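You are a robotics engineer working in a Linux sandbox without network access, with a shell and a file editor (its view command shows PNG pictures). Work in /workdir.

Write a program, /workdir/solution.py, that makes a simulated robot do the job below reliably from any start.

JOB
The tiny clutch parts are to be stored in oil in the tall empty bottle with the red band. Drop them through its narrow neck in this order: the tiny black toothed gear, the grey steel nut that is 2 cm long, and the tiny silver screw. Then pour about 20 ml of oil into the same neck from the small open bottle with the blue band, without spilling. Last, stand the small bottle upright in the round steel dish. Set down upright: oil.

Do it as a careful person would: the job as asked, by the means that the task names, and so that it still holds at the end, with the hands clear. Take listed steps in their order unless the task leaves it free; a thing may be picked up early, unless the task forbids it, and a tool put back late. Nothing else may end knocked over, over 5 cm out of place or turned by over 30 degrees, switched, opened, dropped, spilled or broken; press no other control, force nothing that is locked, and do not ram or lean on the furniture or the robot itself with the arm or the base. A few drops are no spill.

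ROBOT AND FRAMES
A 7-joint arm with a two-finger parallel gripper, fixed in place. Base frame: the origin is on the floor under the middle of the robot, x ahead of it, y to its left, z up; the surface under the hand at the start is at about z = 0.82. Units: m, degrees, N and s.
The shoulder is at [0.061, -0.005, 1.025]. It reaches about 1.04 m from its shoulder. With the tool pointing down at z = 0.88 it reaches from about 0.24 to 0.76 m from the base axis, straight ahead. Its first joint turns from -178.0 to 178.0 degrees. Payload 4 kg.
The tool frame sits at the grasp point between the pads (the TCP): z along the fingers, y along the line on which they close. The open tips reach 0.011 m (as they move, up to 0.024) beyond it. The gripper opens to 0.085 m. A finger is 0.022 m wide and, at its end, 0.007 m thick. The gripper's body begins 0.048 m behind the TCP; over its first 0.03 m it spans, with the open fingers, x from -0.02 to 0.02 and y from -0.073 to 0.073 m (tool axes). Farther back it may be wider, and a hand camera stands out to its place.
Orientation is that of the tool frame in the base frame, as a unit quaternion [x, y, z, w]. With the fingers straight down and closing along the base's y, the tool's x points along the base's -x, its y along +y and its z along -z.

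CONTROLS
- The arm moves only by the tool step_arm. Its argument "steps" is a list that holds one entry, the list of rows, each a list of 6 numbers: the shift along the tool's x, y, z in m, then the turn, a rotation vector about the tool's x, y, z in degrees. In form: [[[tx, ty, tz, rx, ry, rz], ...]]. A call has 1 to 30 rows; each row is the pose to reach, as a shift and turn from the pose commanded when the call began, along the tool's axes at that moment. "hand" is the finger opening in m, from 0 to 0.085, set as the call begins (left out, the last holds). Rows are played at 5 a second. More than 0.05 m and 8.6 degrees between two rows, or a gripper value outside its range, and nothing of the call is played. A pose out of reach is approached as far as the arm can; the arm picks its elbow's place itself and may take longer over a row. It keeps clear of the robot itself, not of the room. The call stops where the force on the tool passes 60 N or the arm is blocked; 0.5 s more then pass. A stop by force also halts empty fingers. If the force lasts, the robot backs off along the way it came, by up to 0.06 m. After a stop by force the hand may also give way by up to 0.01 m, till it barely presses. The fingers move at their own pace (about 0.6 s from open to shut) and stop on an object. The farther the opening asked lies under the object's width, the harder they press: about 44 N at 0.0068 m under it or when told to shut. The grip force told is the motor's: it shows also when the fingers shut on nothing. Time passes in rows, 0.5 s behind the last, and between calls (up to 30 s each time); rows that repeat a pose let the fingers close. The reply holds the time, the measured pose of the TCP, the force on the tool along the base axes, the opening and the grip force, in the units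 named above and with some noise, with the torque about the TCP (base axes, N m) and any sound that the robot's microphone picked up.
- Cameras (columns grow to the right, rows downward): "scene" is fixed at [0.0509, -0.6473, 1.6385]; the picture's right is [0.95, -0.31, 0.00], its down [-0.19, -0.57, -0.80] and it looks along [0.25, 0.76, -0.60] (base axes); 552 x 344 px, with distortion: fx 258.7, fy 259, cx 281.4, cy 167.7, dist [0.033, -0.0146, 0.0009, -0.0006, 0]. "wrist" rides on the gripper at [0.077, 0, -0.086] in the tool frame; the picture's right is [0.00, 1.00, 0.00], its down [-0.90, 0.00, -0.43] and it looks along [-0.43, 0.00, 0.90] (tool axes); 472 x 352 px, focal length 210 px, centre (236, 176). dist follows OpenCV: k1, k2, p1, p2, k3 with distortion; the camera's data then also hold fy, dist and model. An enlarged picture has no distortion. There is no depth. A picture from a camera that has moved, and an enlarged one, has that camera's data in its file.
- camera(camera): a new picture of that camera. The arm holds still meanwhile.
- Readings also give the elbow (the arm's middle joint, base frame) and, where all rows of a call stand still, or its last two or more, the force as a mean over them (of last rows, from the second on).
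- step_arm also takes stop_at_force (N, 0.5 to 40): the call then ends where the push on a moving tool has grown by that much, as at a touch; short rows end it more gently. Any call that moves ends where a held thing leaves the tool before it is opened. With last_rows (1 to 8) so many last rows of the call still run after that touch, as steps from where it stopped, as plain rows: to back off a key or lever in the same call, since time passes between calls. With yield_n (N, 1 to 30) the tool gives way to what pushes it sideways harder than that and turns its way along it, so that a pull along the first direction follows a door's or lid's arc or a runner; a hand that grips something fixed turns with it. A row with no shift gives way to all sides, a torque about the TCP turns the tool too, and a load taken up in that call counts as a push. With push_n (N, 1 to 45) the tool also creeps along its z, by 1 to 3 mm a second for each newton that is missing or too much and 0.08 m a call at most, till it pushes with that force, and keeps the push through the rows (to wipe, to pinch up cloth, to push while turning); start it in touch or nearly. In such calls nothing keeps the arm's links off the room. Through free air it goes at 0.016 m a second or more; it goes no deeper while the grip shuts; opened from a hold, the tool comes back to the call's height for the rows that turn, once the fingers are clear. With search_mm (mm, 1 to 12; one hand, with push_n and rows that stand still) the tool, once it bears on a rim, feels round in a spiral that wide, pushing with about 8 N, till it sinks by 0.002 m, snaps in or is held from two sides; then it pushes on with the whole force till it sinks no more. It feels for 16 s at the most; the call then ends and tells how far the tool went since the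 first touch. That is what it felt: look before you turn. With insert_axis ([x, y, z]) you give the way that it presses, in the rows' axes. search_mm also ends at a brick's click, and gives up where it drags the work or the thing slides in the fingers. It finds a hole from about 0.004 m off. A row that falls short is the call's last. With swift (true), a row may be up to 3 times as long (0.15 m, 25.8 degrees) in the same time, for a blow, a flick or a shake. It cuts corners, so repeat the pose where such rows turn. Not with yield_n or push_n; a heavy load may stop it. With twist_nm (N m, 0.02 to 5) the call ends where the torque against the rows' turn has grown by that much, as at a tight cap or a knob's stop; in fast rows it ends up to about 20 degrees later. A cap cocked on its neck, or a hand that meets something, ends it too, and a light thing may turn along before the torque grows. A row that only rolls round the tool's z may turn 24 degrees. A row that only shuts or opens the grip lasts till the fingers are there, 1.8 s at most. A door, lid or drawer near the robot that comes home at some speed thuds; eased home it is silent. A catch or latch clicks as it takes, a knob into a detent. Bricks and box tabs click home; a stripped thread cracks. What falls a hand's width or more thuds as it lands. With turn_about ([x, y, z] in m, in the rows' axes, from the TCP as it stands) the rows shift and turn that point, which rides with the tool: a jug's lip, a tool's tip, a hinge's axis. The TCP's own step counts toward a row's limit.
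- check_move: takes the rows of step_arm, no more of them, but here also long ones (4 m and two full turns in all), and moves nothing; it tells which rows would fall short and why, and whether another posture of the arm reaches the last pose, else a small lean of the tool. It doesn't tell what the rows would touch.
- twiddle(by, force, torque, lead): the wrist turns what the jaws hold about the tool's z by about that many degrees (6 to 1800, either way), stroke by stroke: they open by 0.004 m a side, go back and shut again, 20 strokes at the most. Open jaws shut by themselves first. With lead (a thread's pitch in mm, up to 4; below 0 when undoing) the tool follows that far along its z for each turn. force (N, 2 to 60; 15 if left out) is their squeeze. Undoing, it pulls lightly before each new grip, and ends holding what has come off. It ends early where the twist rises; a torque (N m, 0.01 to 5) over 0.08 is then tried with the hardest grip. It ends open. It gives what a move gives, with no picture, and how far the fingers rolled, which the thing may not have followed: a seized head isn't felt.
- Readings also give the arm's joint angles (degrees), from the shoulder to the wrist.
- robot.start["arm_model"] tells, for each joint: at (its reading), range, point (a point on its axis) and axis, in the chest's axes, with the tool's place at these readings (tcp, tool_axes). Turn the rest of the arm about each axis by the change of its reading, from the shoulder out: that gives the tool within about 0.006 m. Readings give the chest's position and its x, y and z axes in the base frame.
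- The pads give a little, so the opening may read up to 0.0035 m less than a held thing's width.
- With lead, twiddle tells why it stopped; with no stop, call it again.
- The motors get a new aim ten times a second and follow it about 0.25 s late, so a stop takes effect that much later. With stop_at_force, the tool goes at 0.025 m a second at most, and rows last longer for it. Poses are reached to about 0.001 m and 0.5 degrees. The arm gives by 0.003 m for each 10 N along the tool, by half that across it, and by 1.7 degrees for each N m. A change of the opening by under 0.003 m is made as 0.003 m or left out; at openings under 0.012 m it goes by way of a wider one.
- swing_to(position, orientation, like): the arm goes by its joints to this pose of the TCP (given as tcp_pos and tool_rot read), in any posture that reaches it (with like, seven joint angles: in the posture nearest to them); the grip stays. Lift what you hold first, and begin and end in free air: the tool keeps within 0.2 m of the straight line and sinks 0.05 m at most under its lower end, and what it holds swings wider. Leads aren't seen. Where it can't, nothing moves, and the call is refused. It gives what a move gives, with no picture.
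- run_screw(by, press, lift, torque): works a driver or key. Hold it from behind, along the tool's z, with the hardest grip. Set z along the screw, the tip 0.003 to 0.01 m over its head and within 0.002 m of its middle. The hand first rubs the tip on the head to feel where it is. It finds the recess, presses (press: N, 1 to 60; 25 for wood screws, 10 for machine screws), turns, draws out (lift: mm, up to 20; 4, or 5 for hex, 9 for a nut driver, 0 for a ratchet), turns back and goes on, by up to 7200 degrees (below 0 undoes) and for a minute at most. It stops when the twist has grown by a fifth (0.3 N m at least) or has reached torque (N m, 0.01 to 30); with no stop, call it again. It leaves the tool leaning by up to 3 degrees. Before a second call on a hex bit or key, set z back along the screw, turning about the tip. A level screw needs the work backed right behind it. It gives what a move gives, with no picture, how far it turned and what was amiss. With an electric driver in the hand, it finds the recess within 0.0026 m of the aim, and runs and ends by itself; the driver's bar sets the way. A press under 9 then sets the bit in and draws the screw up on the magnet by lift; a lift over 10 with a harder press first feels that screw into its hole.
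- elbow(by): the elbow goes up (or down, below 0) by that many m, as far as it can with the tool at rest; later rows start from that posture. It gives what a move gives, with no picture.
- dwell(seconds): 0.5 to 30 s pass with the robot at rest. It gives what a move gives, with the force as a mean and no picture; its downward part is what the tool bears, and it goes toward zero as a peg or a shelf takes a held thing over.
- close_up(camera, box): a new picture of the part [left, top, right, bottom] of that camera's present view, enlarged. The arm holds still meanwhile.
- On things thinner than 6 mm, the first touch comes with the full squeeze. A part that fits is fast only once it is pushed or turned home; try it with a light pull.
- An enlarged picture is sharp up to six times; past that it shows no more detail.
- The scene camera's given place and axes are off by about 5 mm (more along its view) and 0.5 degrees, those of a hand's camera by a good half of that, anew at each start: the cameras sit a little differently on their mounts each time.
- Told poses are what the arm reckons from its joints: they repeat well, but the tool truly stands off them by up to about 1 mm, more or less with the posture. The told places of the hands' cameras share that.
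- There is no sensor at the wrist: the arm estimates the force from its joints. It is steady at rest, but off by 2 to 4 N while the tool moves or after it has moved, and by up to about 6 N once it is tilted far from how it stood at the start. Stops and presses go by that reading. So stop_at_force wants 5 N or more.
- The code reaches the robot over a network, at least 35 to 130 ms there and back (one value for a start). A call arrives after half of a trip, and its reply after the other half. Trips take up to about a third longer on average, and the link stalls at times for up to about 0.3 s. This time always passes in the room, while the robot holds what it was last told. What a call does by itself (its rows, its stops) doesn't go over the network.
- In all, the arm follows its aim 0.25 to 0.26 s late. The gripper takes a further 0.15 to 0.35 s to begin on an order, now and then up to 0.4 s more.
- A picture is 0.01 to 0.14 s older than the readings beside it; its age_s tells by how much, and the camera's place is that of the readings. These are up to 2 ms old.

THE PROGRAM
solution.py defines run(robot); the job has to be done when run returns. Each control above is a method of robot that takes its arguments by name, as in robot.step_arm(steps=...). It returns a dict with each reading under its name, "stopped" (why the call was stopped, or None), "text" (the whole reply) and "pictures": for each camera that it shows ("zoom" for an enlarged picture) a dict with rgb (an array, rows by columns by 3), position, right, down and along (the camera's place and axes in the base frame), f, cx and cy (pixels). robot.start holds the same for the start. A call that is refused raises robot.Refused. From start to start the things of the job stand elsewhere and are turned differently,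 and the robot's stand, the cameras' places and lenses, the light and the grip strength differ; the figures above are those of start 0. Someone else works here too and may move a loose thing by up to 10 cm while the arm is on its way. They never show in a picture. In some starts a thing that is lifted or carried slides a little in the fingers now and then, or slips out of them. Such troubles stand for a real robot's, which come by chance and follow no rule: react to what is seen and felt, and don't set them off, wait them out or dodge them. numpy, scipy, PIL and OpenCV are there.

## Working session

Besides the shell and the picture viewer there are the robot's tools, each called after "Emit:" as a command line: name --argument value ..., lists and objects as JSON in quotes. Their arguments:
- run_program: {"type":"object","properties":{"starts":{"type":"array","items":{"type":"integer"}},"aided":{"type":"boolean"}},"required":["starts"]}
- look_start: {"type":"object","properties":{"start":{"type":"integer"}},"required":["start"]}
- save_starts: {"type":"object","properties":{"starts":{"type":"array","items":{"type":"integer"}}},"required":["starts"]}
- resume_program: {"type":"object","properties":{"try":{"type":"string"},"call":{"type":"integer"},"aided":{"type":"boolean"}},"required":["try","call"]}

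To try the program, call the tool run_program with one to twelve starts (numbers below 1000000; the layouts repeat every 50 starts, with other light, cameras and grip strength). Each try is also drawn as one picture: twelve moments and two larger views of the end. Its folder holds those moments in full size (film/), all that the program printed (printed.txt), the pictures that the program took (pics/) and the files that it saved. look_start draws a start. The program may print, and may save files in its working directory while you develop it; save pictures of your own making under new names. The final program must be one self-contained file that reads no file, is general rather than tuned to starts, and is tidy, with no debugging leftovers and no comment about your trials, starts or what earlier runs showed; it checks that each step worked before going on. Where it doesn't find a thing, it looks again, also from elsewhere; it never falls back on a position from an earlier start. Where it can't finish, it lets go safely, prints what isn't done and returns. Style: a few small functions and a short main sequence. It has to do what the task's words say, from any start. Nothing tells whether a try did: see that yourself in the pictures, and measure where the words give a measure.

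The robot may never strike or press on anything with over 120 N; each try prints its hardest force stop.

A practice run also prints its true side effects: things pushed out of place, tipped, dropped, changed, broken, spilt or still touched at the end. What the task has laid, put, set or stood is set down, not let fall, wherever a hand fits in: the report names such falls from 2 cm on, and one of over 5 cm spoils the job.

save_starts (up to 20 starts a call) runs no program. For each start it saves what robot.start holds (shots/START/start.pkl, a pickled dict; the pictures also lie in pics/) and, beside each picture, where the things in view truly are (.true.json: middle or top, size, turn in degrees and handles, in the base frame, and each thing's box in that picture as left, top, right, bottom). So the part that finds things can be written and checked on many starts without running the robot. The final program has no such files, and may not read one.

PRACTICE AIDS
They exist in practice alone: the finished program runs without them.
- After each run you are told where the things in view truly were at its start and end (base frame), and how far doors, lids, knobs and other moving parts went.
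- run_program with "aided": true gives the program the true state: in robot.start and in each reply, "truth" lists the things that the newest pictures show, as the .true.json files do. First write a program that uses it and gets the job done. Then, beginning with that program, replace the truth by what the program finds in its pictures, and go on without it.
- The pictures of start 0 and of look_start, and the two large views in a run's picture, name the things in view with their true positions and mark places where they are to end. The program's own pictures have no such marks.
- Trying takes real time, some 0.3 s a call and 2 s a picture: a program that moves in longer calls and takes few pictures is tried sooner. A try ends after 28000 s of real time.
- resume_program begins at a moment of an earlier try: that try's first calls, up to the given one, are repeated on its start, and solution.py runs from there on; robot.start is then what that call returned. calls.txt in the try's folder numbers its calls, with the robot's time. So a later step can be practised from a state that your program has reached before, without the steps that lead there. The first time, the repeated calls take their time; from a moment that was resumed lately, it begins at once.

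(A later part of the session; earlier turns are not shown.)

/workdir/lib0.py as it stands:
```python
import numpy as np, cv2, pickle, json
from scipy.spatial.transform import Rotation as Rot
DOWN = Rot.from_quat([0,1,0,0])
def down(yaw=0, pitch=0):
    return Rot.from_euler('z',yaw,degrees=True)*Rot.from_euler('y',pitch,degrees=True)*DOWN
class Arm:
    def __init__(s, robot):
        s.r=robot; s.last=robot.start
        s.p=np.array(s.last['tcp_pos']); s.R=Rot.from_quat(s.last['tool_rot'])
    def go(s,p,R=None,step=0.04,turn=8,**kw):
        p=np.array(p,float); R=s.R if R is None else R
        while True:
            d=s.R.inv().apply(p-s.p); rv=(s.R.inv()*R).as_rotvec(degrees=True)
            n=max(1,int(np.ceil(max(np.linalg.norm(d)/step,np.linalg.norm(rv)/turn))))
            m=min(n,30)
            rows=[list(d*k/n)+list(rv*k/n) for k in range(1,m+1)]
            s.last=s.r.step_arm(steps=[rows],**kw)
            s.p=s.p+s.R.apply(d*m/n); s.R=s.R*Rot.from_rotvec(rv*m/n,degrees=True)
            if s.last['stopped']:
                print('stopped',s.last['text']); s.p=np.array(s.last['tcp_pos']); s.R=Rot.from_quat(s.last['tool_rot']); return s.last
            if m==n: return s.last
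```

```bash
cd /workdir; ls -R runs/003_start0; cat runs/003_start0/calls.txt; head -c 3500 runs/003_start0/printed.txt
```

```text
runs/003_start0:
calls.txt
film
film.png
pics
printed.txt
solution.py

runs/003_start0/film:
00_0s.png
01_0s.png
02_0s.png
03_0s.png
04_0s.png
05_0s.png
06_4s.png
07_4s.png
08_4s.png
09_4s.png
10_4s.png
11_4s.png

runs/003_start0/pics:
000_scene.json
000_scene.png
000_wrist.json
000_wrist.png
002_wrist.json
002_wrist.png
003_zoom.json
003_zoom.png
005_wrist.json
005_wrist.png
006_zoom.json
006_zoom.png
1 1.9 s step_arm
2 2.0 s camera
3 2.0 s close_up
4 3.4 s step_arm
5 3.4 s camera
6 3.5 s close_up
dict_keys(['stopped', 'text', 'clock', 'tcp_pos', 'tool_rot', 'wrist_force', 'ft_torque', 'width', 'finger_force', 'joint angles', 'elbow', 'chest position', 'chest axes', 'truth', 'pictures', 'arm_model'])
dict_keys(['stopped', 'text', 'clock', 'tcp_pos', 'tool_rot', 'wrist_force', 'ft_torque', 'width', 'finger_force', 'joint angles', 'elbow', "joints allow a turn about the tool's z of", 'chest position', 'chest axes', 'truth', 'pictures']) clock: 1.9
tcp_pos: [0.6208, 0.1503, 1.0497]
tool_rot: [0.0, 1.0, 0.0, -0.003]
wrist_force: [-1.5, 0.0, -1.3]
ft_torque: [-0.23, -0.12, 0.09]
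width: 0.0853
finger_force: 0.0
joint angles: [6.6, 41.1, -21.0, 48.1, 13.5, 92.8, 157.9]
elbow: [0.3342, 0.0259, 1.3431]
joints allow a turn about the tool's z of: [360.0, -20.0]
chest position: [-0.0002, 0.0, 1.0247]
chest axes: [[1.0, 0.0, 0.0], [0.0, 1.0, 0.0], [0.0, 0.0, 1.0]] dict_keys([])
taken
{'name': 'fuel bottle', 'centre': [0.377, -0.053, 0.904], 'size': [0.068, 0.068, 0.168], 'yaw': -76.0, 'tilt': 0, 'foot_top_z': [0.82, 0.988]}
{'name': 'clutch nut', 'centre': [0.669, 0.154, 0.83], 'size': [0.011, 0.011, 0.02], 'yaw': -80.0, 'tilt': 0, 'foot_top_z': [0.82, 0.84]}
{'name': 'shock oil bottle', 'centre': [0.348, 0.44, 0.864], 'size': [0.038, 0.038, 0.088], 'yaw': 131.0, 'tilt': 0, 'foot_top_z': [0.82, 0.908]}
{'name': 'steel parts dish', 'centre': [0.549, -0.203, 0.832], 'size': [0.116, 0.113, 0.025], 'yaw': -93.0, 'tilt': 0, 'foot_top_z': [0.82, 0.845]}
{'name': 'battery box lid', 'centre': [0.718, 0.21, 0.86], 'size': [0.062, 0.028, 0.013], 'yaw': -57.0, 'tilt': 0, 'foot_top_z': [0.853, 0.866]}
{'name': 'exhaust coupler', 'centre': [0.668, 0.2, 0.833], 'size': [0.018, 0.018, 0.027], 'yaw': -90.0, 'tilt': 0, 'foot_top_z': [0.82, 0.847]}
{'name': 'exhaust coupler', 'centre': [0.681, 0.183, 0.833], 'size': [0.018, 0.018, 0.027], 'yaw': -90.0, 'tilt': 0, 'foot_top_z': [0.82, 0.847]}
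{'name': 'exhaust coupler', 'centre': [0.655, 0.215, 0.833], 'size': [0.018, 0.018, 0.027], 'yaw': -90.0, 'tilt': 0, 'foot_top_z': [0.82, 0.847]}
{'name': 'front belt pulley', 'centre': [0.671, 0.237, 0.842], 'moves': 'turns', 'axis': [0.84, 0.55, 0.0], 'pivot': [0.671, 0.237, 0.842], 'now': 1.4, 'shut_open': [0.0, 360.0]}
{'name': 'front foam wheel', 'centre': [0.616, 0.273, 0.85], 'size': [0.061, 0.061, 0.026], 'yaw': -57.0, 'tilt': 90, 'foot_top_z': [0.819, 0.881]}
{'name': 'clutch shoe', 'centre': [0.669, 0.122, 0.822], 'size': [0.023, 0.023, 0.005], 'yaw': -54.0, 'tilt': 0, 'foot_top_z': [0.82, 0.825]}
{'name': 'tank lid', 'centre': [0.751, 0.245, 0.877], 'handles': [[0.739, 0.263, 0.877]], 'moves': 'turns', 'axis': [0.84, 0.55, 0.0], 'pivot': [0.762, 0.229, 0.877], 'now': -0.0, 'shut_open': [0.0, 85.0]}
{'name': 'front left tie rod', 'centre': [0.67, 0.268, 0.849], 'moves': 'turns', 'axis': [0.0, 0.0, 1.0], 'pivot': [0.65, 0.259, 0.851], 'now': 0.0, 'shut_open': [-20.0, 20.0]}
{'name': 'clutch shoe', 'centre': [0.667, 0.096, 0.822], 'size': [0.023, 0.023, 0.005], 'yaw': -51.0, 'tilt': 0, 'foot_top_z': [0.82, 0.825]}
{'name': 'flywheel', 'centre': [0.695, 0.146, 0.826], 'size': [0.035, 0.034, 0.012], 'yaw': -54.0, 'tilt': 0, 'foot_top_z': [0.82, 0.832]}
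{'name': 'clutch bell', 'centre': [0.722, 0.108, 0.833], 'size': [0.028, 0.028, 0.025], 'yaw': -90.0, 'tilt': 0, 'foot_top_z': [0.82, 0.845]}
2.98 times; it has an f, cx and cy of its own
{'position': array([0.5451, 0.1507, 1.1362]), 'right': array([1.e-04, 1.e+00, 1.e-03]), 'down': array([ 9.043e-01, -5.000e-04,  4.26
```

View /workdir/runs/003_start0/film.png

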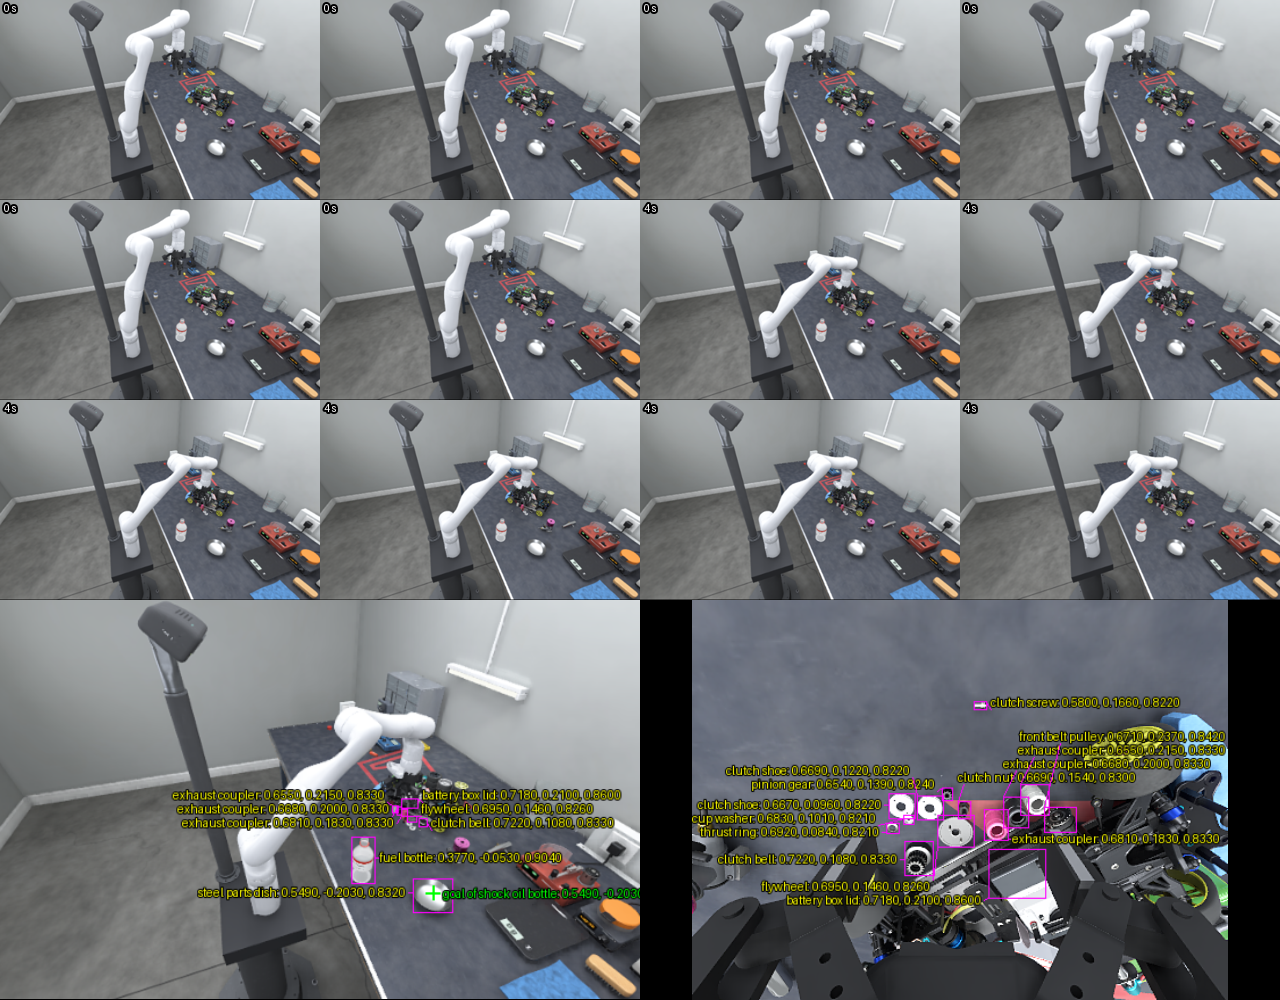

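View /workdir/runs/003_start0/pics/006_zoom.png

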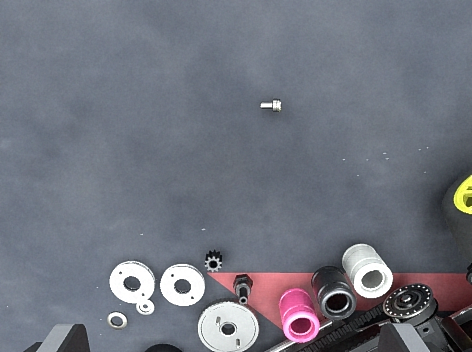

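View /workdir/runs/003_start0/pics/003_zoom.png

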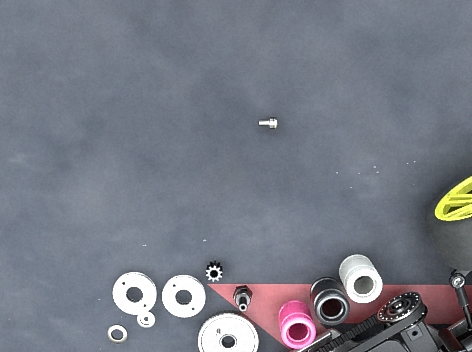

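```bash
cd /workdir; cat runs/003_start0/pics/00[36]_zoom.json; python3 -c "
from PIL import Image
print(Image.open('runs/003_start0/pics/006_zoom.png').size)"
```

```text
{"position": [0.5451, 0.1507, 1.1362], "right": [0.0001, 1.0, 0.001], "down": [0.9043, -0.0005, 0.4269], "along": [0.4269, 0.0008, -0.9043], "f": 624.9, "cx": 236.0, "cy": 346.0, "age_s": 0.03}{"position": [0.5646, 0.1507, 1.0162], "right": [0.0006, 1.0, 0.0003], "down": [0.9038, -0.0007, 0.4279], "along": [0.4279, -0.0, -0.9038], "f": 419.0, "cx": 236.0, "cy": 272.0, "age_s": 0.027}(472, 352)
```

```bash
cd /workdir; cat >> lib0.py <<'E'
def project(pic,P):
    d=np.asarray(P,float)-pic['position']
    z=d@pic['along']
    return np.stack([pic['cx']+pic['f']*(d@pic['right'])/z, pic['cy']+pic.get('fy',pic['f'])*(d@pic['down'])/z],-1)
def zoom_at(robot,pic,P,k,cam='wrist'):
    u,v=project(pic,P); H,W=pic['rgb'].shape[:2]
    w,h=W/k,H/k
    l=int(np.clip(u-w/2,0,W-w)); t=int(np.clip(v-h/2,0,H-h))
    return robot.close_up(camera=cam,box=[l,t,int(l+w),int(t+h)])
def find(r,name):
    for t in r['truth']:
        if t['name']==name: return t
E
cat lib0.py > solution.py; cat >> solution.py <<'E'
def run(robot):
    a=Arm(robot)
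    a.go([0.58,0.10,1.12],down())
    r=robot.camera(camera='wrist'); pic=r['pictures']['wrist']
    r=zoom_at(robot,pic,[0.6,0.1,0.82],2)
    seen={}
    for y in (0.03,0.16):
        a.go([0.62,y,1.03],down())
        r=robot.camera(camera='wrist'); pic=r['pictures']['wrist']
        r=zoom_at(robot,pic,[0.62,y,0.82],2.5)
        for t in r['truth']: seen[t['name']]=t
    for n in ('pinion gear','clutch nut','clutch screw','flywheel'):
        t=seen.get(n)
        print(n,t and (t['centre'],t['yaw'],t['tilt']))
E
```

```text
(no output)
```

Emit:
run_program --starts '[1,2,3,4]' --aided true

```text
start 1: the program ran to its end; ended at 5 s after 9 calls; force stops 0; side effects: none; picture: runs/004_start1/film.png
truly, at the start (base frame, m): fuel bottle middle [0.443, 0.119, 0.904], turned -106.0 degrees; shock oil bottle middle [0.557, 0.176, 0.864], turned -123.0 degrees; steel parts dish middle [0.594, -0.172, 0.832], turned -23.0 degrees; front foam wheel middle [0.666, 0.223, 0.85], turned -57.0 degrees
truly, at the end (base frame, m): pinion gear middle [0.704, 0.089, 0.824], turned -90.0 degrees; fuel bottle middle [0.443, 0.119, 0.904], turned -106.0 degrees; clutch nut middle [0.719, 0.104, 0.83], turned -80.0 degrees; clutch screw middle [0.63, 0.116, 0.822], turned -90.0 degrees; shock oil bottle middle [0.557, 0.176, 0.864], turned -123.0 degrees; steel parts dish middle [0.594, -0.172, 0.832], turned -23.0 degrees; wheel nut middle [0.658, 0.218, 0.85], turned -57.0 degrees; front foam wheel middle [0.666, 0.223, 0.85], turned -57.0 degrees; exhaust coupler middle [0.705, 0.165, 0.833], turned -90.0 degrees; front left tie rod middle [0.72, 0.218, 0.849], turned to 0.0 degrees (shut -20.0, open 20.0); front belt pulley middle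 [0.721, 0.187, 0.842], turned to 1.4 degrees (shut 0.0, open 360.0); exhaust coupler middle [0.717, 0.15, 0.833], turned -90.0 degrees; front left suspension arm middle [0.702, 0.239, 0.841], turned to -0.0 degrees (shut 0.0, open 4.0); battery box lid middle [0.768, 0.16, 0.86], turned -57.0 degrees; exhaust coupler middle [0.731, 0.133, 0.833], turned -90.0 degrees; tank lid middle [0.801, 0.195, 0.877], turned to -0.0 degrees (shut 0.0, open 85.0)
truly, parts that move: front belt pulley turns from 0 (shut) to 360 (open) degrees: 1.4 at the start, 1.4 to 1.4 on the way, 1.4 at the end; front left suspension arm turns from 0 (shut) to 4 (open) degrees: -0 at the start, -0 to -0 on the way, -0 at the end; tank lid turns from 0 (shut) to 85 (open) degrees: -0 at the start, -0 to -0 on the way, -0 at the end; front left tie rod turns from -20 (shut) to 20 (open) degrees: 0 at the start, 0 to 0 on the way, 0 at the end
pinion gear ([0.704, 0.089, 0.824], -90.0, 0)
clutch nut ([0.719, 0.104, 0.83], -80.0, 0)
clutch screw ([0.63, 0.116, 0.822], -90.0, 12)
flywheel ([0.745, 0.096, 0.826], -54.0, 0)

start 2: the program ran to its end; ended at 6 s after 9 calls; force stops 0; side effects: none; picture: runs/004_start2/film.png
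truly, at the start (base frame, m): fuel bottle middle [0.506, -0.175, 0.904], turned 87.0 degrees; shock oil bottle middle [0.515, 0.304, 0.864], turned 9.0 degrees; steel parts dish middle [0.577, -0.294, 0.832], turned -14.0 degrees
truly, at the end (base frame, m): pinion gear middle [0.654, 0.139, 0.824], turned -90.0 degrees; fuel bottle middle [0.506, -0.175, 0.904], turned 87.0 degrees; clutch nut middle [0.669, 0.155, 0.83], turned -80.0 degrees; clutch screw middle [0.58, 0.166, 0.822], turned -90.0 degrees; shock oil bottle middle [0.515, 0.304, 0.864], turned 9.0 degrees; steel parts dish middle [0.577, -0.294, 0.832], turned -14.0 degrees; battery box lid middle [0.717, 0.211, 0.86], turned -57.0 degrees; exhaust coupler middle [0.667, 0.2, 0.833], turned -90.0 degrees; exhaust coupler middle [0.681, 0.183, 0.833], turned -90.0 degrees; exhaust coupler middle [0.655, 0.215, 0.833], turned -90.0 degrees; front belt pulley middle [0.671, 0.237, 0.842], turned to 1.4 degrees (shut 0.0, open 360.0); wheel nut middle [0.608, 0.268, 0.85], turned -57.0 degrees; front foam wheel middle [0.616, 0.273, 0.85], turned -57.0 degrees; front left steering knuckle middle [0.624, 0.278, 0.85], turned to -0.0 degrees (shut -18.0, open 18.0); clutch shoe middle [0.669, 0.123, 0.822], turned -54.0 degrees; front left tie rod middle [0.67, 0.268, 0.849], turned to 0.0 degrees (shut -20.0, open 20.0)
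truly, parts that move: rear belt pulley turns from 0 (shut) to 360 (open) degrees: 1.9 at the start, 1.9 to 1.9 on the way, 1.9 at the end; tank lid turns from 0 (shut) to 85 (open) degrees: -0 at the start, -0 to -0 on the way, -0 at the end; front belt pulley turns from 0 (shut) to 360 (open) degrees: 1.4 at the start, 1.4 to 1.4 on the way, 1.4 at the end; rear left suspension arm turns from 0 (shut) to 4 (open) degrees: -0 at the start, -0 to -0 on the way, -0 at the end; front left tie rod turns from -20 (shut) to 20 (open) degrees: 0 at the start, 0 to 0 on the way, 0 at the end; front left steering knuckle turns from -18 (shut) to 18 (open) degrees: -0 at the start, -0 to -0 on the way, -0 at the end
pinion gear ([0.654, 0.139, 0.824], -90.0, 0)
clutch nut ([0.669, 0.155, 0.83], -80.0, 0)
clutch screw ([0.58, 0.166, 0.822], -90.0, 12)
flywheel ([0.695, 0.147, 0.826], -54.0, 0)

start 3: the program ran to its end; ended at 7 s after 9 calls; force stops 0; side effects: none; picture: runs/004_start3/film.png
truly, at the start (base frame, m): fuel bottle middle [0.473, 0.177, 0.904], turned -148.0 degrees; shock oil bottle middle [0.385, 0.199, 0.864], turned -162.0 degrees; steel parts dish middle [0.612, -0.254, 0.832], turned 69.0 degrees
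truly, at the end (base frame, m): pinion gear middle [0.704, 0.089, 0.824], turned -90.0 degrees; fuel bottle middle [0.473, 0.177, 0.904], turned -148.0 degrees; clutch nut middle [0.719, 0.104, 0.83], turned -80.0 degrees; clutch screw middle [0.63, 0.116, 0.822], turned -90.0 degrees; shock oil bottle middle [0.385, 0.199, 0.864], turned -162.0 degrees; steel parts dish middle [0.612, -0.254, 0.832], turned 69.0 degrees; wheel nut middle [0.658, 0.218, 0.85], turned -57.0 degrees; front foam wheel middle [0.666, 0.223, 0.85], turned -57.0 degrees; exhaust coupler middle [0.705, 0.165, 0.833], turned -90.0 degrees; front left tie rod middle [0.72, 0.218, 0.849], turned to 0.0 degrees (shut -20.0, open 20.0); front belt pulley middle [0.721, 0.187, 0.842], turned to 1.4 degrees (shut 0.0, open 360.0); exhaust coupler middle [0.717, 0.15, 0.833], turned -90.0 degrees; front left suspension arm middle [0.702, 0.239, 0.841], turned to -0.0 degrees (shut 0.0, open 4.0); battery box lid middle [0.768, 0.16, 0.86], turned -57.0 degrees; exhaust coupler middle [0.731, 0.133, 0.833], turned -90.0 degrees; tank lid middle [0.801, 0.195, 0.877], turned to -0.0 degrees (shut 0.0, open 85.0)
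truly, parts that move: front belt pulley turns from 0 (shut) to 360 (open) degrees: 1.4 at the start, 1.4 to 1.4 on the way, 1.4 at the end; front left suspension arm turns from 0 (shut) to 4 (open) degrees: -0 at the start, -0 to -0 on the way, -0 at the end; tank lid turns from 0 (shut) to 85 (open) degrees: -0 at the start, -0 to -0 on the way, -0 at the end; front left tie rod turns from -20 (shut) to 20 (open) degrees: 0 at the start, 0 to 0 on the way, 0 at the end
pinion gear ([0.704, 0.089, 0.824], -90.0, 0)
clutch nut ([0.719, 0.104, 0.83], -80.0, 0)
clutch screw ([0.63, 0.116, 0.822], -90.0, 12)
flywheel ([0.745, 0.096, 0.826], -54.0, 0)

start 4: the program ran to its end; ended at 6 s after 9 calls; force stops 0; side effects: none; picture: runs/004_start4/film.png
truly, at the start (base frame, m): fuel bottle middle [0.379, 0.013, 0.904], turned 22.0 degrees; shock oil bottle middle [0.455, 0.346, 0.864], turned 51.0 degrees; steel parts dish middle [0.601, -0.233, 0.832], turned -113.0 degrees
truly, at the end (base frame, m): pinion gear middle [0.704, 0.089, 0.824], turned -90.0 degrees; fuel bottle middle [0.379, 0.013, 0.904], turned 22.0 degrees; clutch nut middle [0.719, 0.104, 0.83], turned -80.0 degrees; clutch screw middle [0.63, 0.116, 0.822], turned -90.0 degrees; shock oil bottle middle [0.455, 0.346, 0.864], turned 51.0 degrees; steel parts dish middle [0.601, -0.233, 0.832], turned -113.0 degrees; wheel nut middle [0.658, 0.218, 0.85], turned -57.0 degrees; front foam wheel middle [0.666, 0.223, 0.85], turned -57.0 degrees; exhaust coupler middle [0.705, 0.165, 0.833], turned -90.0 degrees; front left tie rod middle [0.72, 0.218, 0.849], turned to 0.0 degrees (shut -20.0, open 20.0); front belt pulley middle [0.721, 0.187, 0.842], turned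 to 1.4 degrees (shut 0.0, open 360.0); exhaust coupler middle [0.717, 0.15, 0.833], turned -90.0 degrees; front left suspension arm middle [0.702, 0.239, 0.841], turned to -0.0 degrees (shut 0.0, open 4.0); battery box lid middle [0.768, 0.16, 0.86], turned -57.0 degrees; exhaust coupler middle [0.731, 0.133, 0.833], turned -90.0 degrees; tank lid middle [0.801, 0.195, 0.877], turned to -0.0 degrees (shut 0.0, open 85.0)
truly, parts that move: front belt pulley turns from 0 (shut) to 360 (open) degrees: 1.4 at the start, 1.4 to 1.4 on the way, 1.4 at the end; front left suspension arm turns from 0 (shut) to 4 (open) degrees: -0 at the start, -0 to -0 on the way, -0 at the end; tank lid turns from 0 (shut) to 85 (open) degrees: -0 at the start, -0 to -0 on the way, -0 at the end; front left tie rod turns from -20 (shut) to 20 (open) degrees: 0 at the start, 0 to 0 on the way, 0 at the end
pinion gear ([0.704, 0.089, 0.824], -90.0, 0)
clutch nut ([0.719, 0.104, 0.83], -80.0, 0)
clutch screw ([0.63, 0.116, 0.822], -90.0, 12)
flywheel ([0.745, 0.096, 0.826], -54.0, 0)
```

```bash
cd /workdir; cat lib0.py > solution.py; cat >> solution.py <<'E'
def side(az,pitch):
    # tool z along azimuth az, pitched down by pitch; tool x (camera) on top
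    z=np.array([np.cos(np.radians(az))*np.cos(np.radians(pitch)),np.sin(np.radians(az))*np.cos(np.radians(pitch)),-np.sin(np.radians(pitch))])
    y=np.array([np.sin(np.radians(az)),-np.cos(np.radians(az)),0])
    return Rot.from_matrix(np.c_[np.cross(y,z),y,z])
def run(robot):
    a=Arm(robot)
    F=np.array(find(robot.start,'fuel bottle')['centre']); S=np.array(find(robot.start,'shock oil bottle')['centre'])
    sc=robot.start['pictures']['scene']
    zoom_at(robot,sc,F,6,'scene'); zoom_at(robot,sc,S,6,'scene')
    a.go([F[0]+0.05,F[1],1.1],down())
    pic=robot.camera(camera='wrist')['pictures']['wrist']
    zoom_at(robot,pic,[F[0],F[1],0.988],3)
    a.go([S[0]+0.05,S[1],1.1],down())
    a.go([S[0]+0.05,S[1],0.98],down())
    pic=robot.camera(camera='wrist')['pictures']['wrist']
    zoom_at(robot,pic,[S[0],S[1],0.908],3)
    a.go([0.66,0.15,1.0],down())
    a.go([0.66,0.15,0.90],down())
    pic=robot.camera(camera='wrist')['pictures']['wrist']
    zoom_at(robot,pic,[0.66,0.145,0.825],6)
    zoom_at(robot,pic,[0.58,0.166,0.822],6)
    a.go([0.45,0.2,1.1],down())
    R=side(70,10)
    p=S-R.apply([0,0,0.12]); p[2]=1.05
    r=robot.swing_to(position=list(p),orientation=list(R.as_quat())); print(r['text'])
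    a=Arm(robot); a.p=p; a.R=R
    p=p.copy(); p[2]=0.90
    r=a.go(p); print(r['text'])
    pic=robot.camera(camera='wrist')['pictures']['wrist']
    zoom_at(robot,pic,S,3)
E
```

```text
(no output)
```

Emit:
run_program --starts '[0]' --aided true

```text
start 0: the program crashed; ended at 15 s after 16 calls; force stops 0; side effects: none; picture: runs/005_start0/film.png
truly, at the start (base frame, m): fuel bottle middle [0.377, -0.053, 0.904], turned -76.0 degrees; shock oil bottle middle [0.348, 0.44, 0.864], turned 131.0 degrees; steel parts dish middle [0.549, -0.203, 0.832], turned -93.0 degrees; front foam wheel middle [0.616, 0.273, 0.85], turned -57.0 degrees; exhaust coupler middle [0.655, 0.215, 0.833], turned -90.0 degrees; front left suspension arm middle [0.652, 0.289, 0.841], turned to -0.0 degrees (shut 0.0, open 4.0); front belt pulley middle [0.671, 0.237, 0.842], turned to 1.4 degrees (shut 0.0, open 360.0); exhaust coupler middle [0.668, 0.2, 0.833], turned -90.0 degrees; exhaust coupler middle [0.681, 0.183, 0.833], turned -90.0 degrees
truly, at the end (base frame, m): fuel bottle middle [0.377, -0.053, 0.904], turned -76.0 degrees; clutch screw middle [0.58, 0.166, 0.822], turned -90.0 degrees; shock oil bottle middle [0.348, 0.44, 0.864], turned 131.0 degrees; steel parts dish middle [0.549, -0.203, 0.832], turned -93.0 degrees; front foam wheel middle [0.616, 0.273, 0.85], turned -57.0 degrees; exhaust coupler middle [0.655, 0.215, 0.833], turned -90.0 degrees; front left suspension arm middle [0.652, 0.289, 0.841], turned to -0.0 degrees (shut 0.0, open 4.0); front belt pulley middle [0.671, 0.237, 0.842], turned to 1.4 degrees (shut 0.0, open 360.0); exhaust coupler middle [0.668, 0.2, 0.833], turned -90.0 degrees; exhaust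 coupler middle [0.681, 0.183, 0.833], turned -90.0 degrees; battery box lid middle [0.718, 0.21, 0.86], turned -57.0 degrees; clutch shoe middle [0.669, 0.122, 0.822], turned -54.0 degrees; clutch shoe middle [0.667, 0.096, 0.822], turned -51.0 degrees; flywheel middle [0.695, 0.146, 0.826], turned -54.0 degrees; tank lid middle [0.751, 0.245, 0.877], turned to -0.0 degrees (shut 0.0, open 85.0); model car middle [0.741, 0.228, 0.88], turned -57.0 degrees
truly, parts that move: front left suspension arm turns from 0 (shut) to 4 (open) degrees: -0 at the start, -0 to -0 on the way, -0 at the end; front belt pulley turns from 0 (shut) to 360 (open) degrees: 1.4 at the start, 1.4 to 1.4 on the way, 1.4 at the end; front left tie rod turns from -20 (shut) to 20 (open) degrees: 0 at the start, 0 to 0 on the way, 0 at the end; front right suspension arm turns from 0 (shut) to 4 (open) degrees: -0 at the start, -0 to -0 on the way, -0 at the end; tank lid turns from 0 (shut) to 85 (open) degrees: -0 at the start, -0 to -0 on the way, -0 at the end; rear belt pulley turns from 0 (shut) to 360 (open) degrees: 1.9 at the start, 1.9 to 1.9 on the way, 1.9 at the end; front left steering knuckle turns from -18 (shut) to 18 (open) degrees: -0 at the start, -0 to -0 on the way, -0 at the end
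Traceback (most recent call last):
  File "solution.py", line 59, in run
    r=robot.swing_to(position=list(p),orientation=list(R.as_quat())); print(r['text'])
Refused: it found no way there; nothing moved
```

```bash
cd /workdir; cat > mont.py <<'E'
import sys,cv2,numpy as np
def mont(files,out,cols=3,scale=1.0):
    ims=[cv2.imread(f) if isinstance(f,str) else f for f in files]
    h=max(i.shape[0] for i in ims); w=max(i.shape[1] for i in ims)
    res=[]
    for f,i in zip(files,ims):
        c=np.zeros((h,w,3),np.uint8); c[:i.shape[0],:i.shape[1]]=i
        if isinstance(f,str): cv2.putText(c,f.split('/')[1][-11:]+' '+f.split('/')[-1] if '/' in f else f,(3,12),0,0.42,(0,255,255),1)
        res.append(c)
    while len(res)%cols: res.append(np.zeros((h,w,3),np.uint8))
    m=np.vstack([np.hstack(res[i:i+cols]) for i in range(0,len(res),cols)])
    if scale!=1: m=cv2.resize(m,None,fx=scale,fy=scale,interpolation=cv2.INTER_AREA if scale<1 else cv2.INTER_CUBIC)
    cv2.imwrite(out,m)
if __name__=='__main__':
    mont(sys.argv[3:],'m.png',int(sys.argv[1]),float(sys.argv[2]))
E
python3 mont.py 3 1 runs/005_start0/pics/*zoom.png
```

```text
(no output)
```

View /workdir/m.png

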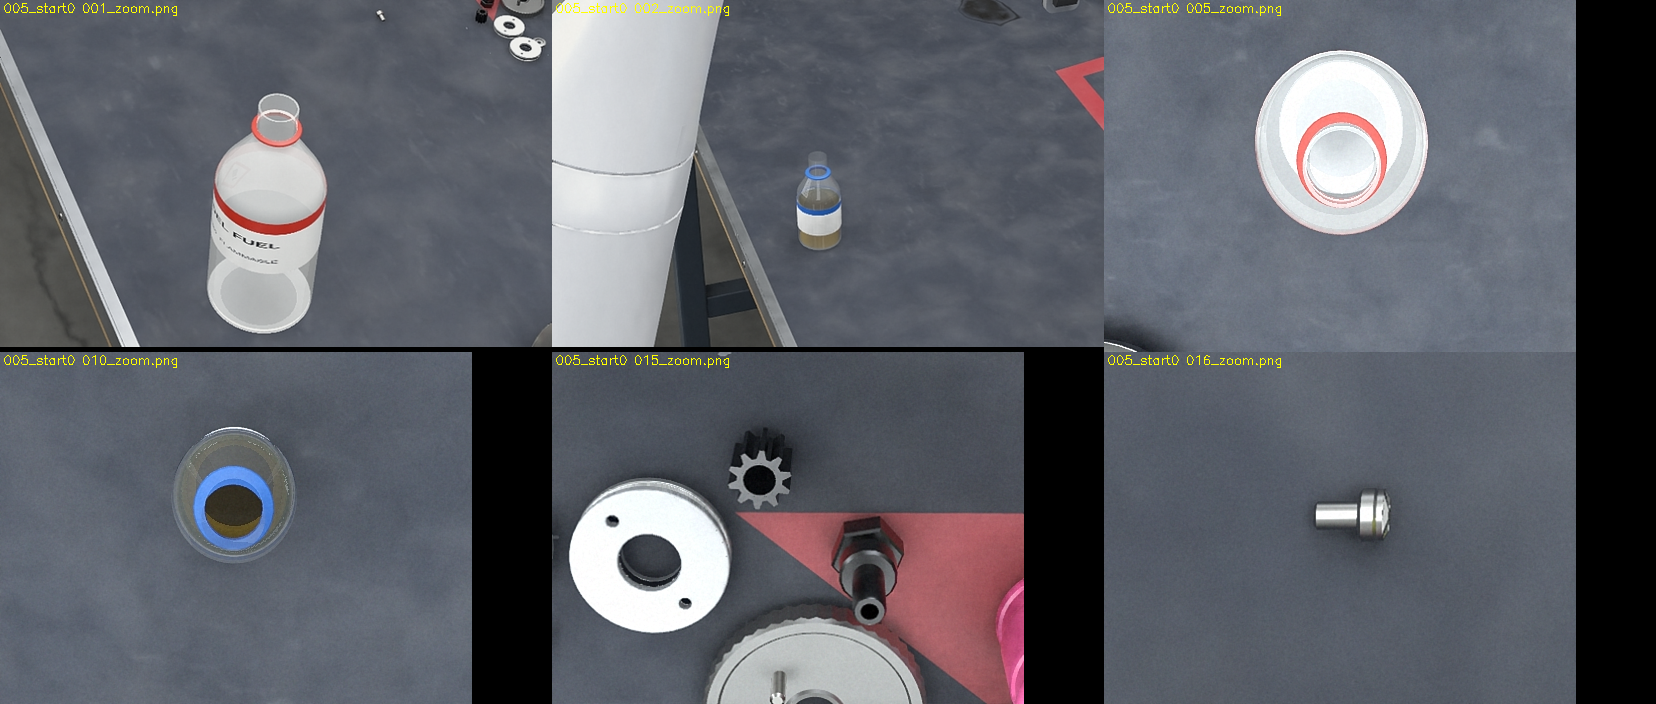

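```bash
cd /workdir; cat >> lib0.py <<'E'
def side(az,pitch):
    z=np.array([np.cos(np.radians(az))*np.cos(np.radians(pitch)),np.sin(np.radians(az))*np.cos(np.radians(pitch)),-np.sin(np.radians(pitch))])
    y=np.array([np.sin(np.radians(az)),-np.cos(np.radians(az)),0])
    return Rot.from_matrix(np.c_[np.cross(y,z),y,z])
def rows_for(a,poses):
    return [list(a.R.inv().apply(np.array(p)-a.p))+list((a.R.inv()*R).as_rotvec(degrees=True)) for p,R in poses]
E
cat lib0.py > solution.py; cat >> solution.py <<'E'
import time
def run(robot):
    a=Arm(robot)
    S=np.array(find(robot.start,'shock oil bottle')['centre'])
    r=robot.check_move(steps=[rows_for(a,[([0.45,0.2,1.15],down(-90)),([0.45,0.2,1.15],down(-170))])]); print(r)
    r=robot.check_move(steps=[rows_for(a,[([0.45,0.2,1.15],down(90)),([0.45,0.2,1.15],down(170))])]); print(r)
    for az in (0,50,100):
        t=time.time()
        r=robot.check_move(steps=[rows_for(a,[([0.45,0.2,1.15],down(90)),([0.45,0.2,1.15],side(az,90)),(S+[0,0,0.15],side(az,25)),(S,side(az,25))])]); print(az,r['text'],time.time()-t)
E
```

```text
(no output)
```

Emit:
run_program --starts '[0]' --aided true

```text
start 0: the program ran to its end; ended at 0 s after 5 calls; force stops 0; side effects: none; picture: runs/006_start0/film.png
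truly, at the start (base frame, m): fuel bottle middle [0.377, -0.053, 0.904], turned -76.0 degrees; shock oil bottle middle [0.348, 0.44, 0.864], turned 131.0 degrees; steel parts dish middle [0.549, -0.203, 0.832], turned -93.0 degrees; front foam wheel middle [0.616, 0.273, 0.85], turned -57.0 degrees; exhaust coupler middle [0.655, 0.215, 0.833], turned -90.0 degrees; front left suspension arm middle [0.652, 0.289, 0.841], turned to -0.0 degrees (shut 0.0, open 4.0); front belt pulley middle [0.671, 0.237, 0.842], turned to 1.4 degrees (shut 0.0, open 360.0); exhaust coupler middle [0.668, 0.2, 0.833], turned -90.0 degrees; exhaust coupler middle [0.681, 0.183, 0.833], turned -90.0 degrees
truly, at the end (base frame, m): fuel bottle middle [0.377, -0.053, 0.904], turned -76.0 degrees; shock oil bottle middle [0.348, 0.44, 0.864], turned 131.0 degrees; steel parts dish middle [0.549, -0.203, 0.832], turned -93.0 degrees; front foam wheel middle [0.616, 0.273, 0.85], turned -57.0 degrees; exhaust coupler middle [0.655, 0.215, 0.833], turned -90.0 degrees; front left suspension arm middle [0.652, 0.289, 0.841], turned to -0.0 degrees (shut 0.0, open 4.0); front belt pulley middle [0.671, 0.237, 0.842], turned to 1.4 degrees (shut 0.0, open 360.0); exhaust coupler middle [0.668, 0.2, 0.833], turned -90.0 degrees; exhaust coupler middle [0.681, 0.183, 0.833], turned -90.0 degrees
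truly, parts that move: front left suspension arm turns from 0 (shut) to 4 (open) degrees: -0 at the start, -0 to -0 on the way, -0 at the end; front belt pulley turns from 0 (shut) to 360 (open) degrees: 1.4 at the start, 1.4 to 1.4 on the way, 1.4 at the end
 'centre': [0.681, 0.183, 0.833], 'size': [0.018, 0.018, 0.027], 'yaw': -90.0, 'tilt': 0, 'foot_top_z': [0.82, 0.847]}], 'pictures': {}}
{'stopped': None, 'text': 'would fall short: row 1, 2 (row 1: joint 6, 7 at its end (1 is at the shoulder); short by 0.016 m and 24.0 degrees; another posture of the arm reaches the last pose)', 'would fall short': 'row 1, 2 (row 1: joint 6, 7 at its end (1 is at the shoulder); short by 0.016 m and 24.0 degrees; another posture of the arm reaches the last pose)', 'truth': [{'name': 'fuel bottle', 'centre': [0.377, -0.053, 0.904], 'size': [0.068, 0.068, 0.168], 'yaw': -76.0, 'tilt': 0, 'foot_top_z': [0.82, 0.988]}, {'name': 'shock oil bottle', 'centre': [0.348, 0.44, 0.864], 'size': [0.038, 0.038, 0.088], 'yaw': 131.0, 'tilt': 0, 'foot_top_z': [0.82, 0.908]}, {'name': 'steel parts dish', 'centre': [0.549, -0.203, 0.832], 'size': [0.116, 0.113, 0.025], 'yaw': -93.0, 'tilt': 0, 'foot_top_z': [0.82, 0.845]}, {'name': 'front foam wheel', 'centre': [0.616, 0.273, 0.85], 'size': [0.061, 0.061, 0.026], 'yaw': -57.0, 'tilt': 90, 'foot_top_z': [0.819, 0.881]}, {'name': 'exhaust coupler', 'centre': [0.655, 0.215, 0.833], 'size': [0.018, 0.018, 0.027], 'yaw': -90.0, 'tilt': 0, 'foot_top_z': [0.82, 0.847]}, {'name': 'front left suspension arm', 'centre': [0.652, 0.289, 0.841], 'moves': 'turns', 'axis': [-0.55, 0.84, 0.0], 'pivot': [0.664, 0.304, 0.831], 'now': -0.0, 'shut_open': [0.0, 4.0]}, {'name': 'front belt pulley', 'centre': [0.671, 0.237, 0.842], 'moves': 'turns', 'axis': [0.84, 0.55, 0.0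], 'pivot': [0.671, 0.237, 0.842], 'now': 1.4, 'shut_open': [0.0, 360.0]}, {'name': 'exhaust coupler', 'centre': [0.668, 0.2, 0.833], 'size': [0.018, 0.018, 0.027], 'yaw': -90.0, 'tilt': 0, 'foot_top_z': [0.82, 0.847]}, {'name': 'exhaust coupler', 'centre': [0.681, 0.183, 0.833], 'size': [0.018, 0.018, 0.027], 'yaw': -90.0, 'tilt': 0, 'foot_top_z': [0.82, 0.847]}], 'pictures': {}}
0 would fall short: row 1, 2, 3, 4 (row 1: joint 6, 7 at its end (1 is at the shoulder); short by 0.016 m and 24.0 degrees; another posture of the arm reaches the last pose) 0.2362051010131836
50 would fall short: row 1, 2, 3 (row 1: joint 6, 7 at its end (1 is at the shoulder); short by 0.016 m and 24.0 degrees; another posture of the arm reaches the last pose) 0.2164294719696045
100 would fall short: row 1, 2 (row 1: joint 6, 7 at its end (1 is at the shoulder); short by 0.016 m and 24.0 degrees; another posture of the arm reaches the last pose) 0.19391965866088867
```

```bash
cd /workdir; python3 -c "
import pickle,numpy as np
from scipy.spatial.transform import Rotation as Rot
np.set_printoptions(precision=4,suppress=True)
for s in range(0,30,2):
    d=pickle.load(open(f'shots/{s}/start.pkl','rb')); R=Rot.from_quat(d['tool_rot']); w=d['pictures']['wrist']
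    print(s,R.inv().apply(w['position']-d['tcp_pos']),R.inv().apply(w['along']),R.inv().apply(w['right']),w['f'],w['rgb'].shape,w.get('dist'),d['joint angles'],d['pictures']['scene']['f'])
"
cat > lib1.py <<'E'
import numpy as np, cv2, pickle, json
from scipy.spatial.transform import Rotation as Rot
def facing(az,pitch):
    return Rot.from_euler('ZYZ',[az,90+pitch,180],degrees=True)
class Arm:
    def __init__(s, robot):
        s.r=robot; s.last=robot.start; s.sync()
    def sync(s):
        s.p=np.array(s.last['tcp_pos']); s.R=Rot.from_quat(s.last['tool_rot'])
    def rows(s,poses):
        return [list(s.R.inv().apply(np.array(p)-s.p))+list((s.R.inv()*R).as_rotvec(degrees=True)) for p,R in poses]
    def path(s,ways,step=0.04,turn=8,**kw):
        poses=[]; p0,R0=s.p,s.R
        for p,R in ways:
            p=np.array(p,float); rv=(R0.inv()*R).as_rotvec()
            n=max(1,int(np.ceil(max(np.linalg.norm(p-p0)/step,np.degrees(np.linalg.norm(rv))/turn))))
            poses+=[(p0+(p-p0)*k/n,R0*Rot.from_rotvec(rv*k/n)) for k in range(1,n+1)]
            p0,R0=p,R
        for i in range(0,len(poses),20):
            c=poses[i:i+20]
            s.last=s.r.step_arm(steps=[s.rows(c)],**kw)
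            s.p,s.R=c[-1]
            if s.last['stopped']:
                print('stopped',s.last['stopped']); s.sync(); break
        return s.last
    def go(s,p,R=None,**kw):
        return s.path([(p,s.R if R is None else R)],**kw)
    def hand(s,w,n=4):
        return s.path([(s.p,s.R)]*n,hand=w)
def project(pic,P):
    d=np.asarray(P,float)-pic['position']
    z=d@pic['along']
    return np.stack([pic['cx']+pic['f']*(d@pic['right'])/z, pic['cy']+pic.get('fy',pic['f'])*(d@pic['down'])/z],-1)
def zoom_at(robot,pic,P,k,cam='wrist'):
    u,v=project(pic,P); H,W=pic['rgb'].shape[:2]
    w,h=W/k,H/k
    l=int(np.clip(u-w/2,0,W-w)); t=int(np.clip(v-h/2,0,H-h))
    return robot.close_up(camera=cam,box=[l,t,int(l+w),int(t+h)])
def find(r,name):
    for t in r['truth']:
        if t['name']==name: return t
def wrist(robot): return robot.camera(camera='wrist')['pictures']['wrist']
E
cat lib1.py > solution.py; cat >> solution.py <<'E'
def run(robot):
    a=Arm(robot)
    F=np.array(find(robot.start,'fuel bottle')['centre']); S=np.array(find(robot.start,'shock oil bottle')['centre'])
    sc=robot.start['pictures']['scene']
    R=facing(90,5)
    a.path([([0.42,0.25,1.15],facing(90,90)),([S[0],S[1]-0.06,1.05],facing(90,30)),([S[0],S[1]-0.06,0.95],R),([S[0],S[1]-0.06,0.88],R)])
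    print(a.last['text'])
    zoom_at(robot,wrist(robot),S,2)
    R=facing(90,30)
    G=np.array([S[0],S[1],0.855])
    a.go(G-R.apply([0,0,0.06]),R)
    zoom_at(robot,wrist(robot),S,2)
    a.go(G,step=0.015); a.hand(0.033)
    print(a.last['text'])
    wrist(robot)
    a.go(G+[0,0,0.2],step=0.02)
    print(a.last['text'])
    wrist(robot)
    for th in (20,40,50):
        a.go(a.p,facing(90,30+th),turn=3); wrist(robot); zoom_at(robot,sc,a.p,6,'scene')
    a.go(a.p,R,turn=3)
    a.go(G+[0,0,0.001],step=0.02); a.hand(0.085)
E
```

```text
0 [ 0.0754 -0.0001 -0.0864] [-0.4305  0.0013  0.9025] [ 0.0002  1.     -0.0013] 209.5 (352, 472, 3) None [10.2, 15.4, -24.5, 61.7, 6.5, 104.1, 147.7] 258.7
2 [ 0.077  -0.001  -0.0866] [-0.4311  0.0013  0.9023] [-0.0012  1.     -0.0021] 209.5 (352, 472, 3) None [104.7, -22.4, 73.2, 78.9, 22.5, 106.6, 154.1] 212.5
4 [ 0.0769  0.0007 -0.0867] [-0.43   -0.0006  0.9029] [0.0002 1.     0.0008] 209.5 (352, 472, 3) None [2.4, 2.5, 34.6, 70.9, -1.5, 107.0, -148.3] 228.3
6 [ 0.0766  0.0012 -0.0866] [-0.431   0.0001  0.9024] [-0.0015  1.     -0.0007] 209.5 (352, 472, 3) None [-1.5, 2.8, 25.8, 68.1, -1.3, 109.3, -153.2] 233.1
8 [ 0.0753 -0.0008 -0.0864] [-0.4289  0.0001  0.9034] [-0.0008  1.     -0.0005] 209.5 (352, 472, 3) None [-6.6, 1.8, 29.7, 76.7, -0.9, 101.6, -144.0] 245.8
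10 [ 0.076   0.0015 -0.0866] [-0.4285  0.0003  0.9036] [-0.0002  1.     -0.0004] 209.5 (352, 472, 3) None [117.1, -32.4, 64.7, 78.8, 31.8, 112.9, 137.2] 273.5
12 [ 0.0754 -0.0007 -0.0866] [-0.4318 -0.0007  0.902 ] [0.0005 1.     0.0009] 209.5 (352, 472, 3) None [-10.1, 1.9, 27.4, 76.6, -0.8, 101.6, -142.5] 249.7
14 [ 0.0755  0.0007 -0.0868] [-0.4312 -0.0024  0.9023] [-0.0009  1.      0.0021] 209.5 (352, 472, 3) None [1.0, 0.9, 19.2, 77.5, -0.3, 101.6, -161.9] 270.4
16 [ 0.0772 -0.0008 -0.0868] [-0.4305 -0.0003  0.9026] [0.0026 1.     0.0016] 209.5 (352, 472, 3) None [122.0, -20.6, 76.2, 72.8, 21.5, 110.8, 141.3] 223.3
18 [ 0.0769  0.001  -0.0869] [-0.4291  0.0003  0.9033] [-0.0005  1.     -0.0006] 209.5 (352, 472, 3) None [40.7, 14.7, 1.1, 61.0, -0.3, 104.1, 140.3] 214.9
20 [ 0.0752 -0.0002 -0.0868] [-0.4311 -0.001   0.9023] [0.0005 1.     0.0013] 209.5 (352, 472, 3) None [2.4, 2.0, 17.1, 70.6, -0.7, 107.4, -165.4] 256.2
22 [ 0.0753 -0.0013 -0.0868] [-0.4294  0.0002  0.9032] [0.0005 1.     0.    ] 209.5 (352, 472, 3) None [2.2, 0.8, 18.9, 77.6, -0.3, 101.6, -163.4] 196.7
24 [ 0.0755 -0.0011 -0.0867] [-0.4312  0.0014  0.9022] [ 0.0006  1.     -0.0013] 209.5 (352, 472, 3) None [-9.4, 3.1, 28.4, 69.2, -1.5, 108.0, -142.6] 241.6
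26 [ 0.0762  0.0014 -0.0867] [-0.4273 -0.0003  0.9041] [0.0014 1.     0.001 ] 209.5 (352, 472, 3) None [60.2, 3.9, 7.1, 74.4, -0.5, 101.7, 126.8] 207.2
28 [ 0.0771 -0.0009 -0.0869] [-0.4291 -0.      0.9033] [0.0003 1.     0.0002] 209.5 (352, 472, 3) None [55.6, 5.4, 1.1, 66.5, -0.1, 108.1, 125.4] 196.7
```

Emit:
run_program --starts '[0]' --aided true

```text
start 0: the program ran to its end; ended at 32 s after 24 calls; force stops 0; side effects: none; picture: runs/007_start0/film.png
truly, at the start (base frame, m): fuel bottle middle [0.377, -0.053, 0.904], turned -76.0 degrees; shock oil bottle middle [0.348, 0.44, 0.864], turned 131.0 degrees; steel parts dish middle [0.549, -0.203, 0.832], turned -93.0 degrees; front foam wheel middle [0.616, 0.273, 0.85], turned -57.0 degrees; exhaust coupler middle [0.655, 0.215, 0.833], turned -90.0 degrees; front left suspension arm middle [0.652, 0.289, 0.841], turned to -0.0 degrees (shut 0.0, open 4.0); front belt pulley middle [0.671, 0.237, 0.842], turned to 1.4 degrees (shut 0.0, open 360.0); exhaust coupler middle [0.668, 0.2, 0.833], turned -90.0 degrees; exhaust coupler middle [0.681, 0.183, 0.833], turned -90.0 degrees
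truly, at the end (base frame, m): fuel bottle middle [0.377, -0.053, 0.904], turned -76.0 degrees; shock oil bottle middle [0.348, 0.438, 0.864], turned 134.0 degrees; steel parts dish middle [0.549, -0.203, 0.832], turned -93.0 degrees; front foam wheel middle [0.616, 0.273, 0.85], turned -57.0 degrees; model car middle [0.741, 0.228, 0.88], turned -57.0 degrees
truly, parts that move: front left suspension arm turns from 0 (shut) to 4 (open) degrees: -0 at the start, -0 to -0 on the way, -0 at the end; front belt pulley turns from 0 (shut) to 360 (open) degrees: 1.4 at the start, 1.4 to 1.4 on the way, 1.4 at the end; front right suspension arm turns from 0 (shut) to 4 (open) degrees: -0 at the start, -0 to -0 on the way, -0 at the end; front right steering knuckle turns from -18 (shut) to 18 (open) degrees: -0 at the start, -0 to -0 on the way, -0 at the end; tank lid turns from 0 (shut) to 85 (open) degrees: -0 at the start, -0 to -0 on the way, -0 at the end; front left tie rod turns from -20 (shut) to 20 (open) degrees: 0 at the start, 0 to 0 on the way, 0 at the end
stopped stopped in row 5: the arm was blocked (forearm on something outside); the commanded pose is now the measured one
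clock: 10.5
tcp_pos: [0.3476, 0.3838, 0.978]
tool_rot: [0.527, 0.541, 0.468, -0.459]
wrist_force: [0.6, -2.6, -3.0]
ft_torque: [0.81, 0.23, -0.14]
width: 0.0853
finger_force: 0.1
joint angles: [-31.4, 85.5, -81.9, 133.2, 5.7, -11.3, 86.1]
elbow: [0.4119, -0.2281, 1.0639]
joints allow a turn about the tool's z of: [340.0, -160.0]
the forearm leant on something, up to 38 N
chest position: [-0.0002, 0.0, 1.0247]
chest axes: [[1.0, 0.0, 0.0], [0.0, 1.0, 0.0], [0.0, 0.0, 1.0]]
hardest press of base, trunk or arm so far: 31 N
stops so far: 1
stopped in row 5: the arm was blocked (forearm on something outside); the commanded pose is now the measured one
clock: 15.3
tcp_pos: [0.3479, 0.4405, 0.8548]
tool_rot: [0.613, 0.612, 0.353, -0.354]
wrist_force: [-0.8, -1.7, -2.6]
mean force: [-0.52, -1.74, -2.76]
ft_torque: [0.64, 0.11, -0.18]
width: 0.0367
finger_force: 16.8
joint angles: [-10.7, 71.4, -65.0, 126.5, -4.1, -18.3, 81.9]
elbow: [0.4482, -0.082, 1.1639]
joints allow a turn about the tool's z of: [340.0, -180.0]
chest position: [-0.0002, 0.0, 1.0247]
chest axes: [[1.0, 0.0, 0.0], [0.0, 1.0, 0.0], [0.0, 0.0, 1.0]]
hardest press of base, trunk or arm so far: 31 N
stops so far: 1
clock: 17.9
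tcp_pos: [0.3486, 0.4406, 1.0556]
tool_rot: [0.612, 0.612, 0.353, -0.355]
wrist_force: [0.2, -1.9, -3.4]
ft_torque: [0.6, 0.14, -0.27]
width: 0.0367
finger_force: 16.8
joint angles: [-21.3, 41.4, -80.6, 117.5, -15.8, 8.6, 66.4]
elbow: [0.311, -0.1089, 1.345]
joints allow a turn about the tool's z of: [290.0, -200.0]
chest position: [-0.0002, 0.0, 1.0247]
chest axes: [[1.0, 0.0, 0.0], [0.0, 1.0, 0.0], [0.0, 0.0, 1.0]]
hardest press of base, trunk or arm so far: 31 N
stops so far: 1
```

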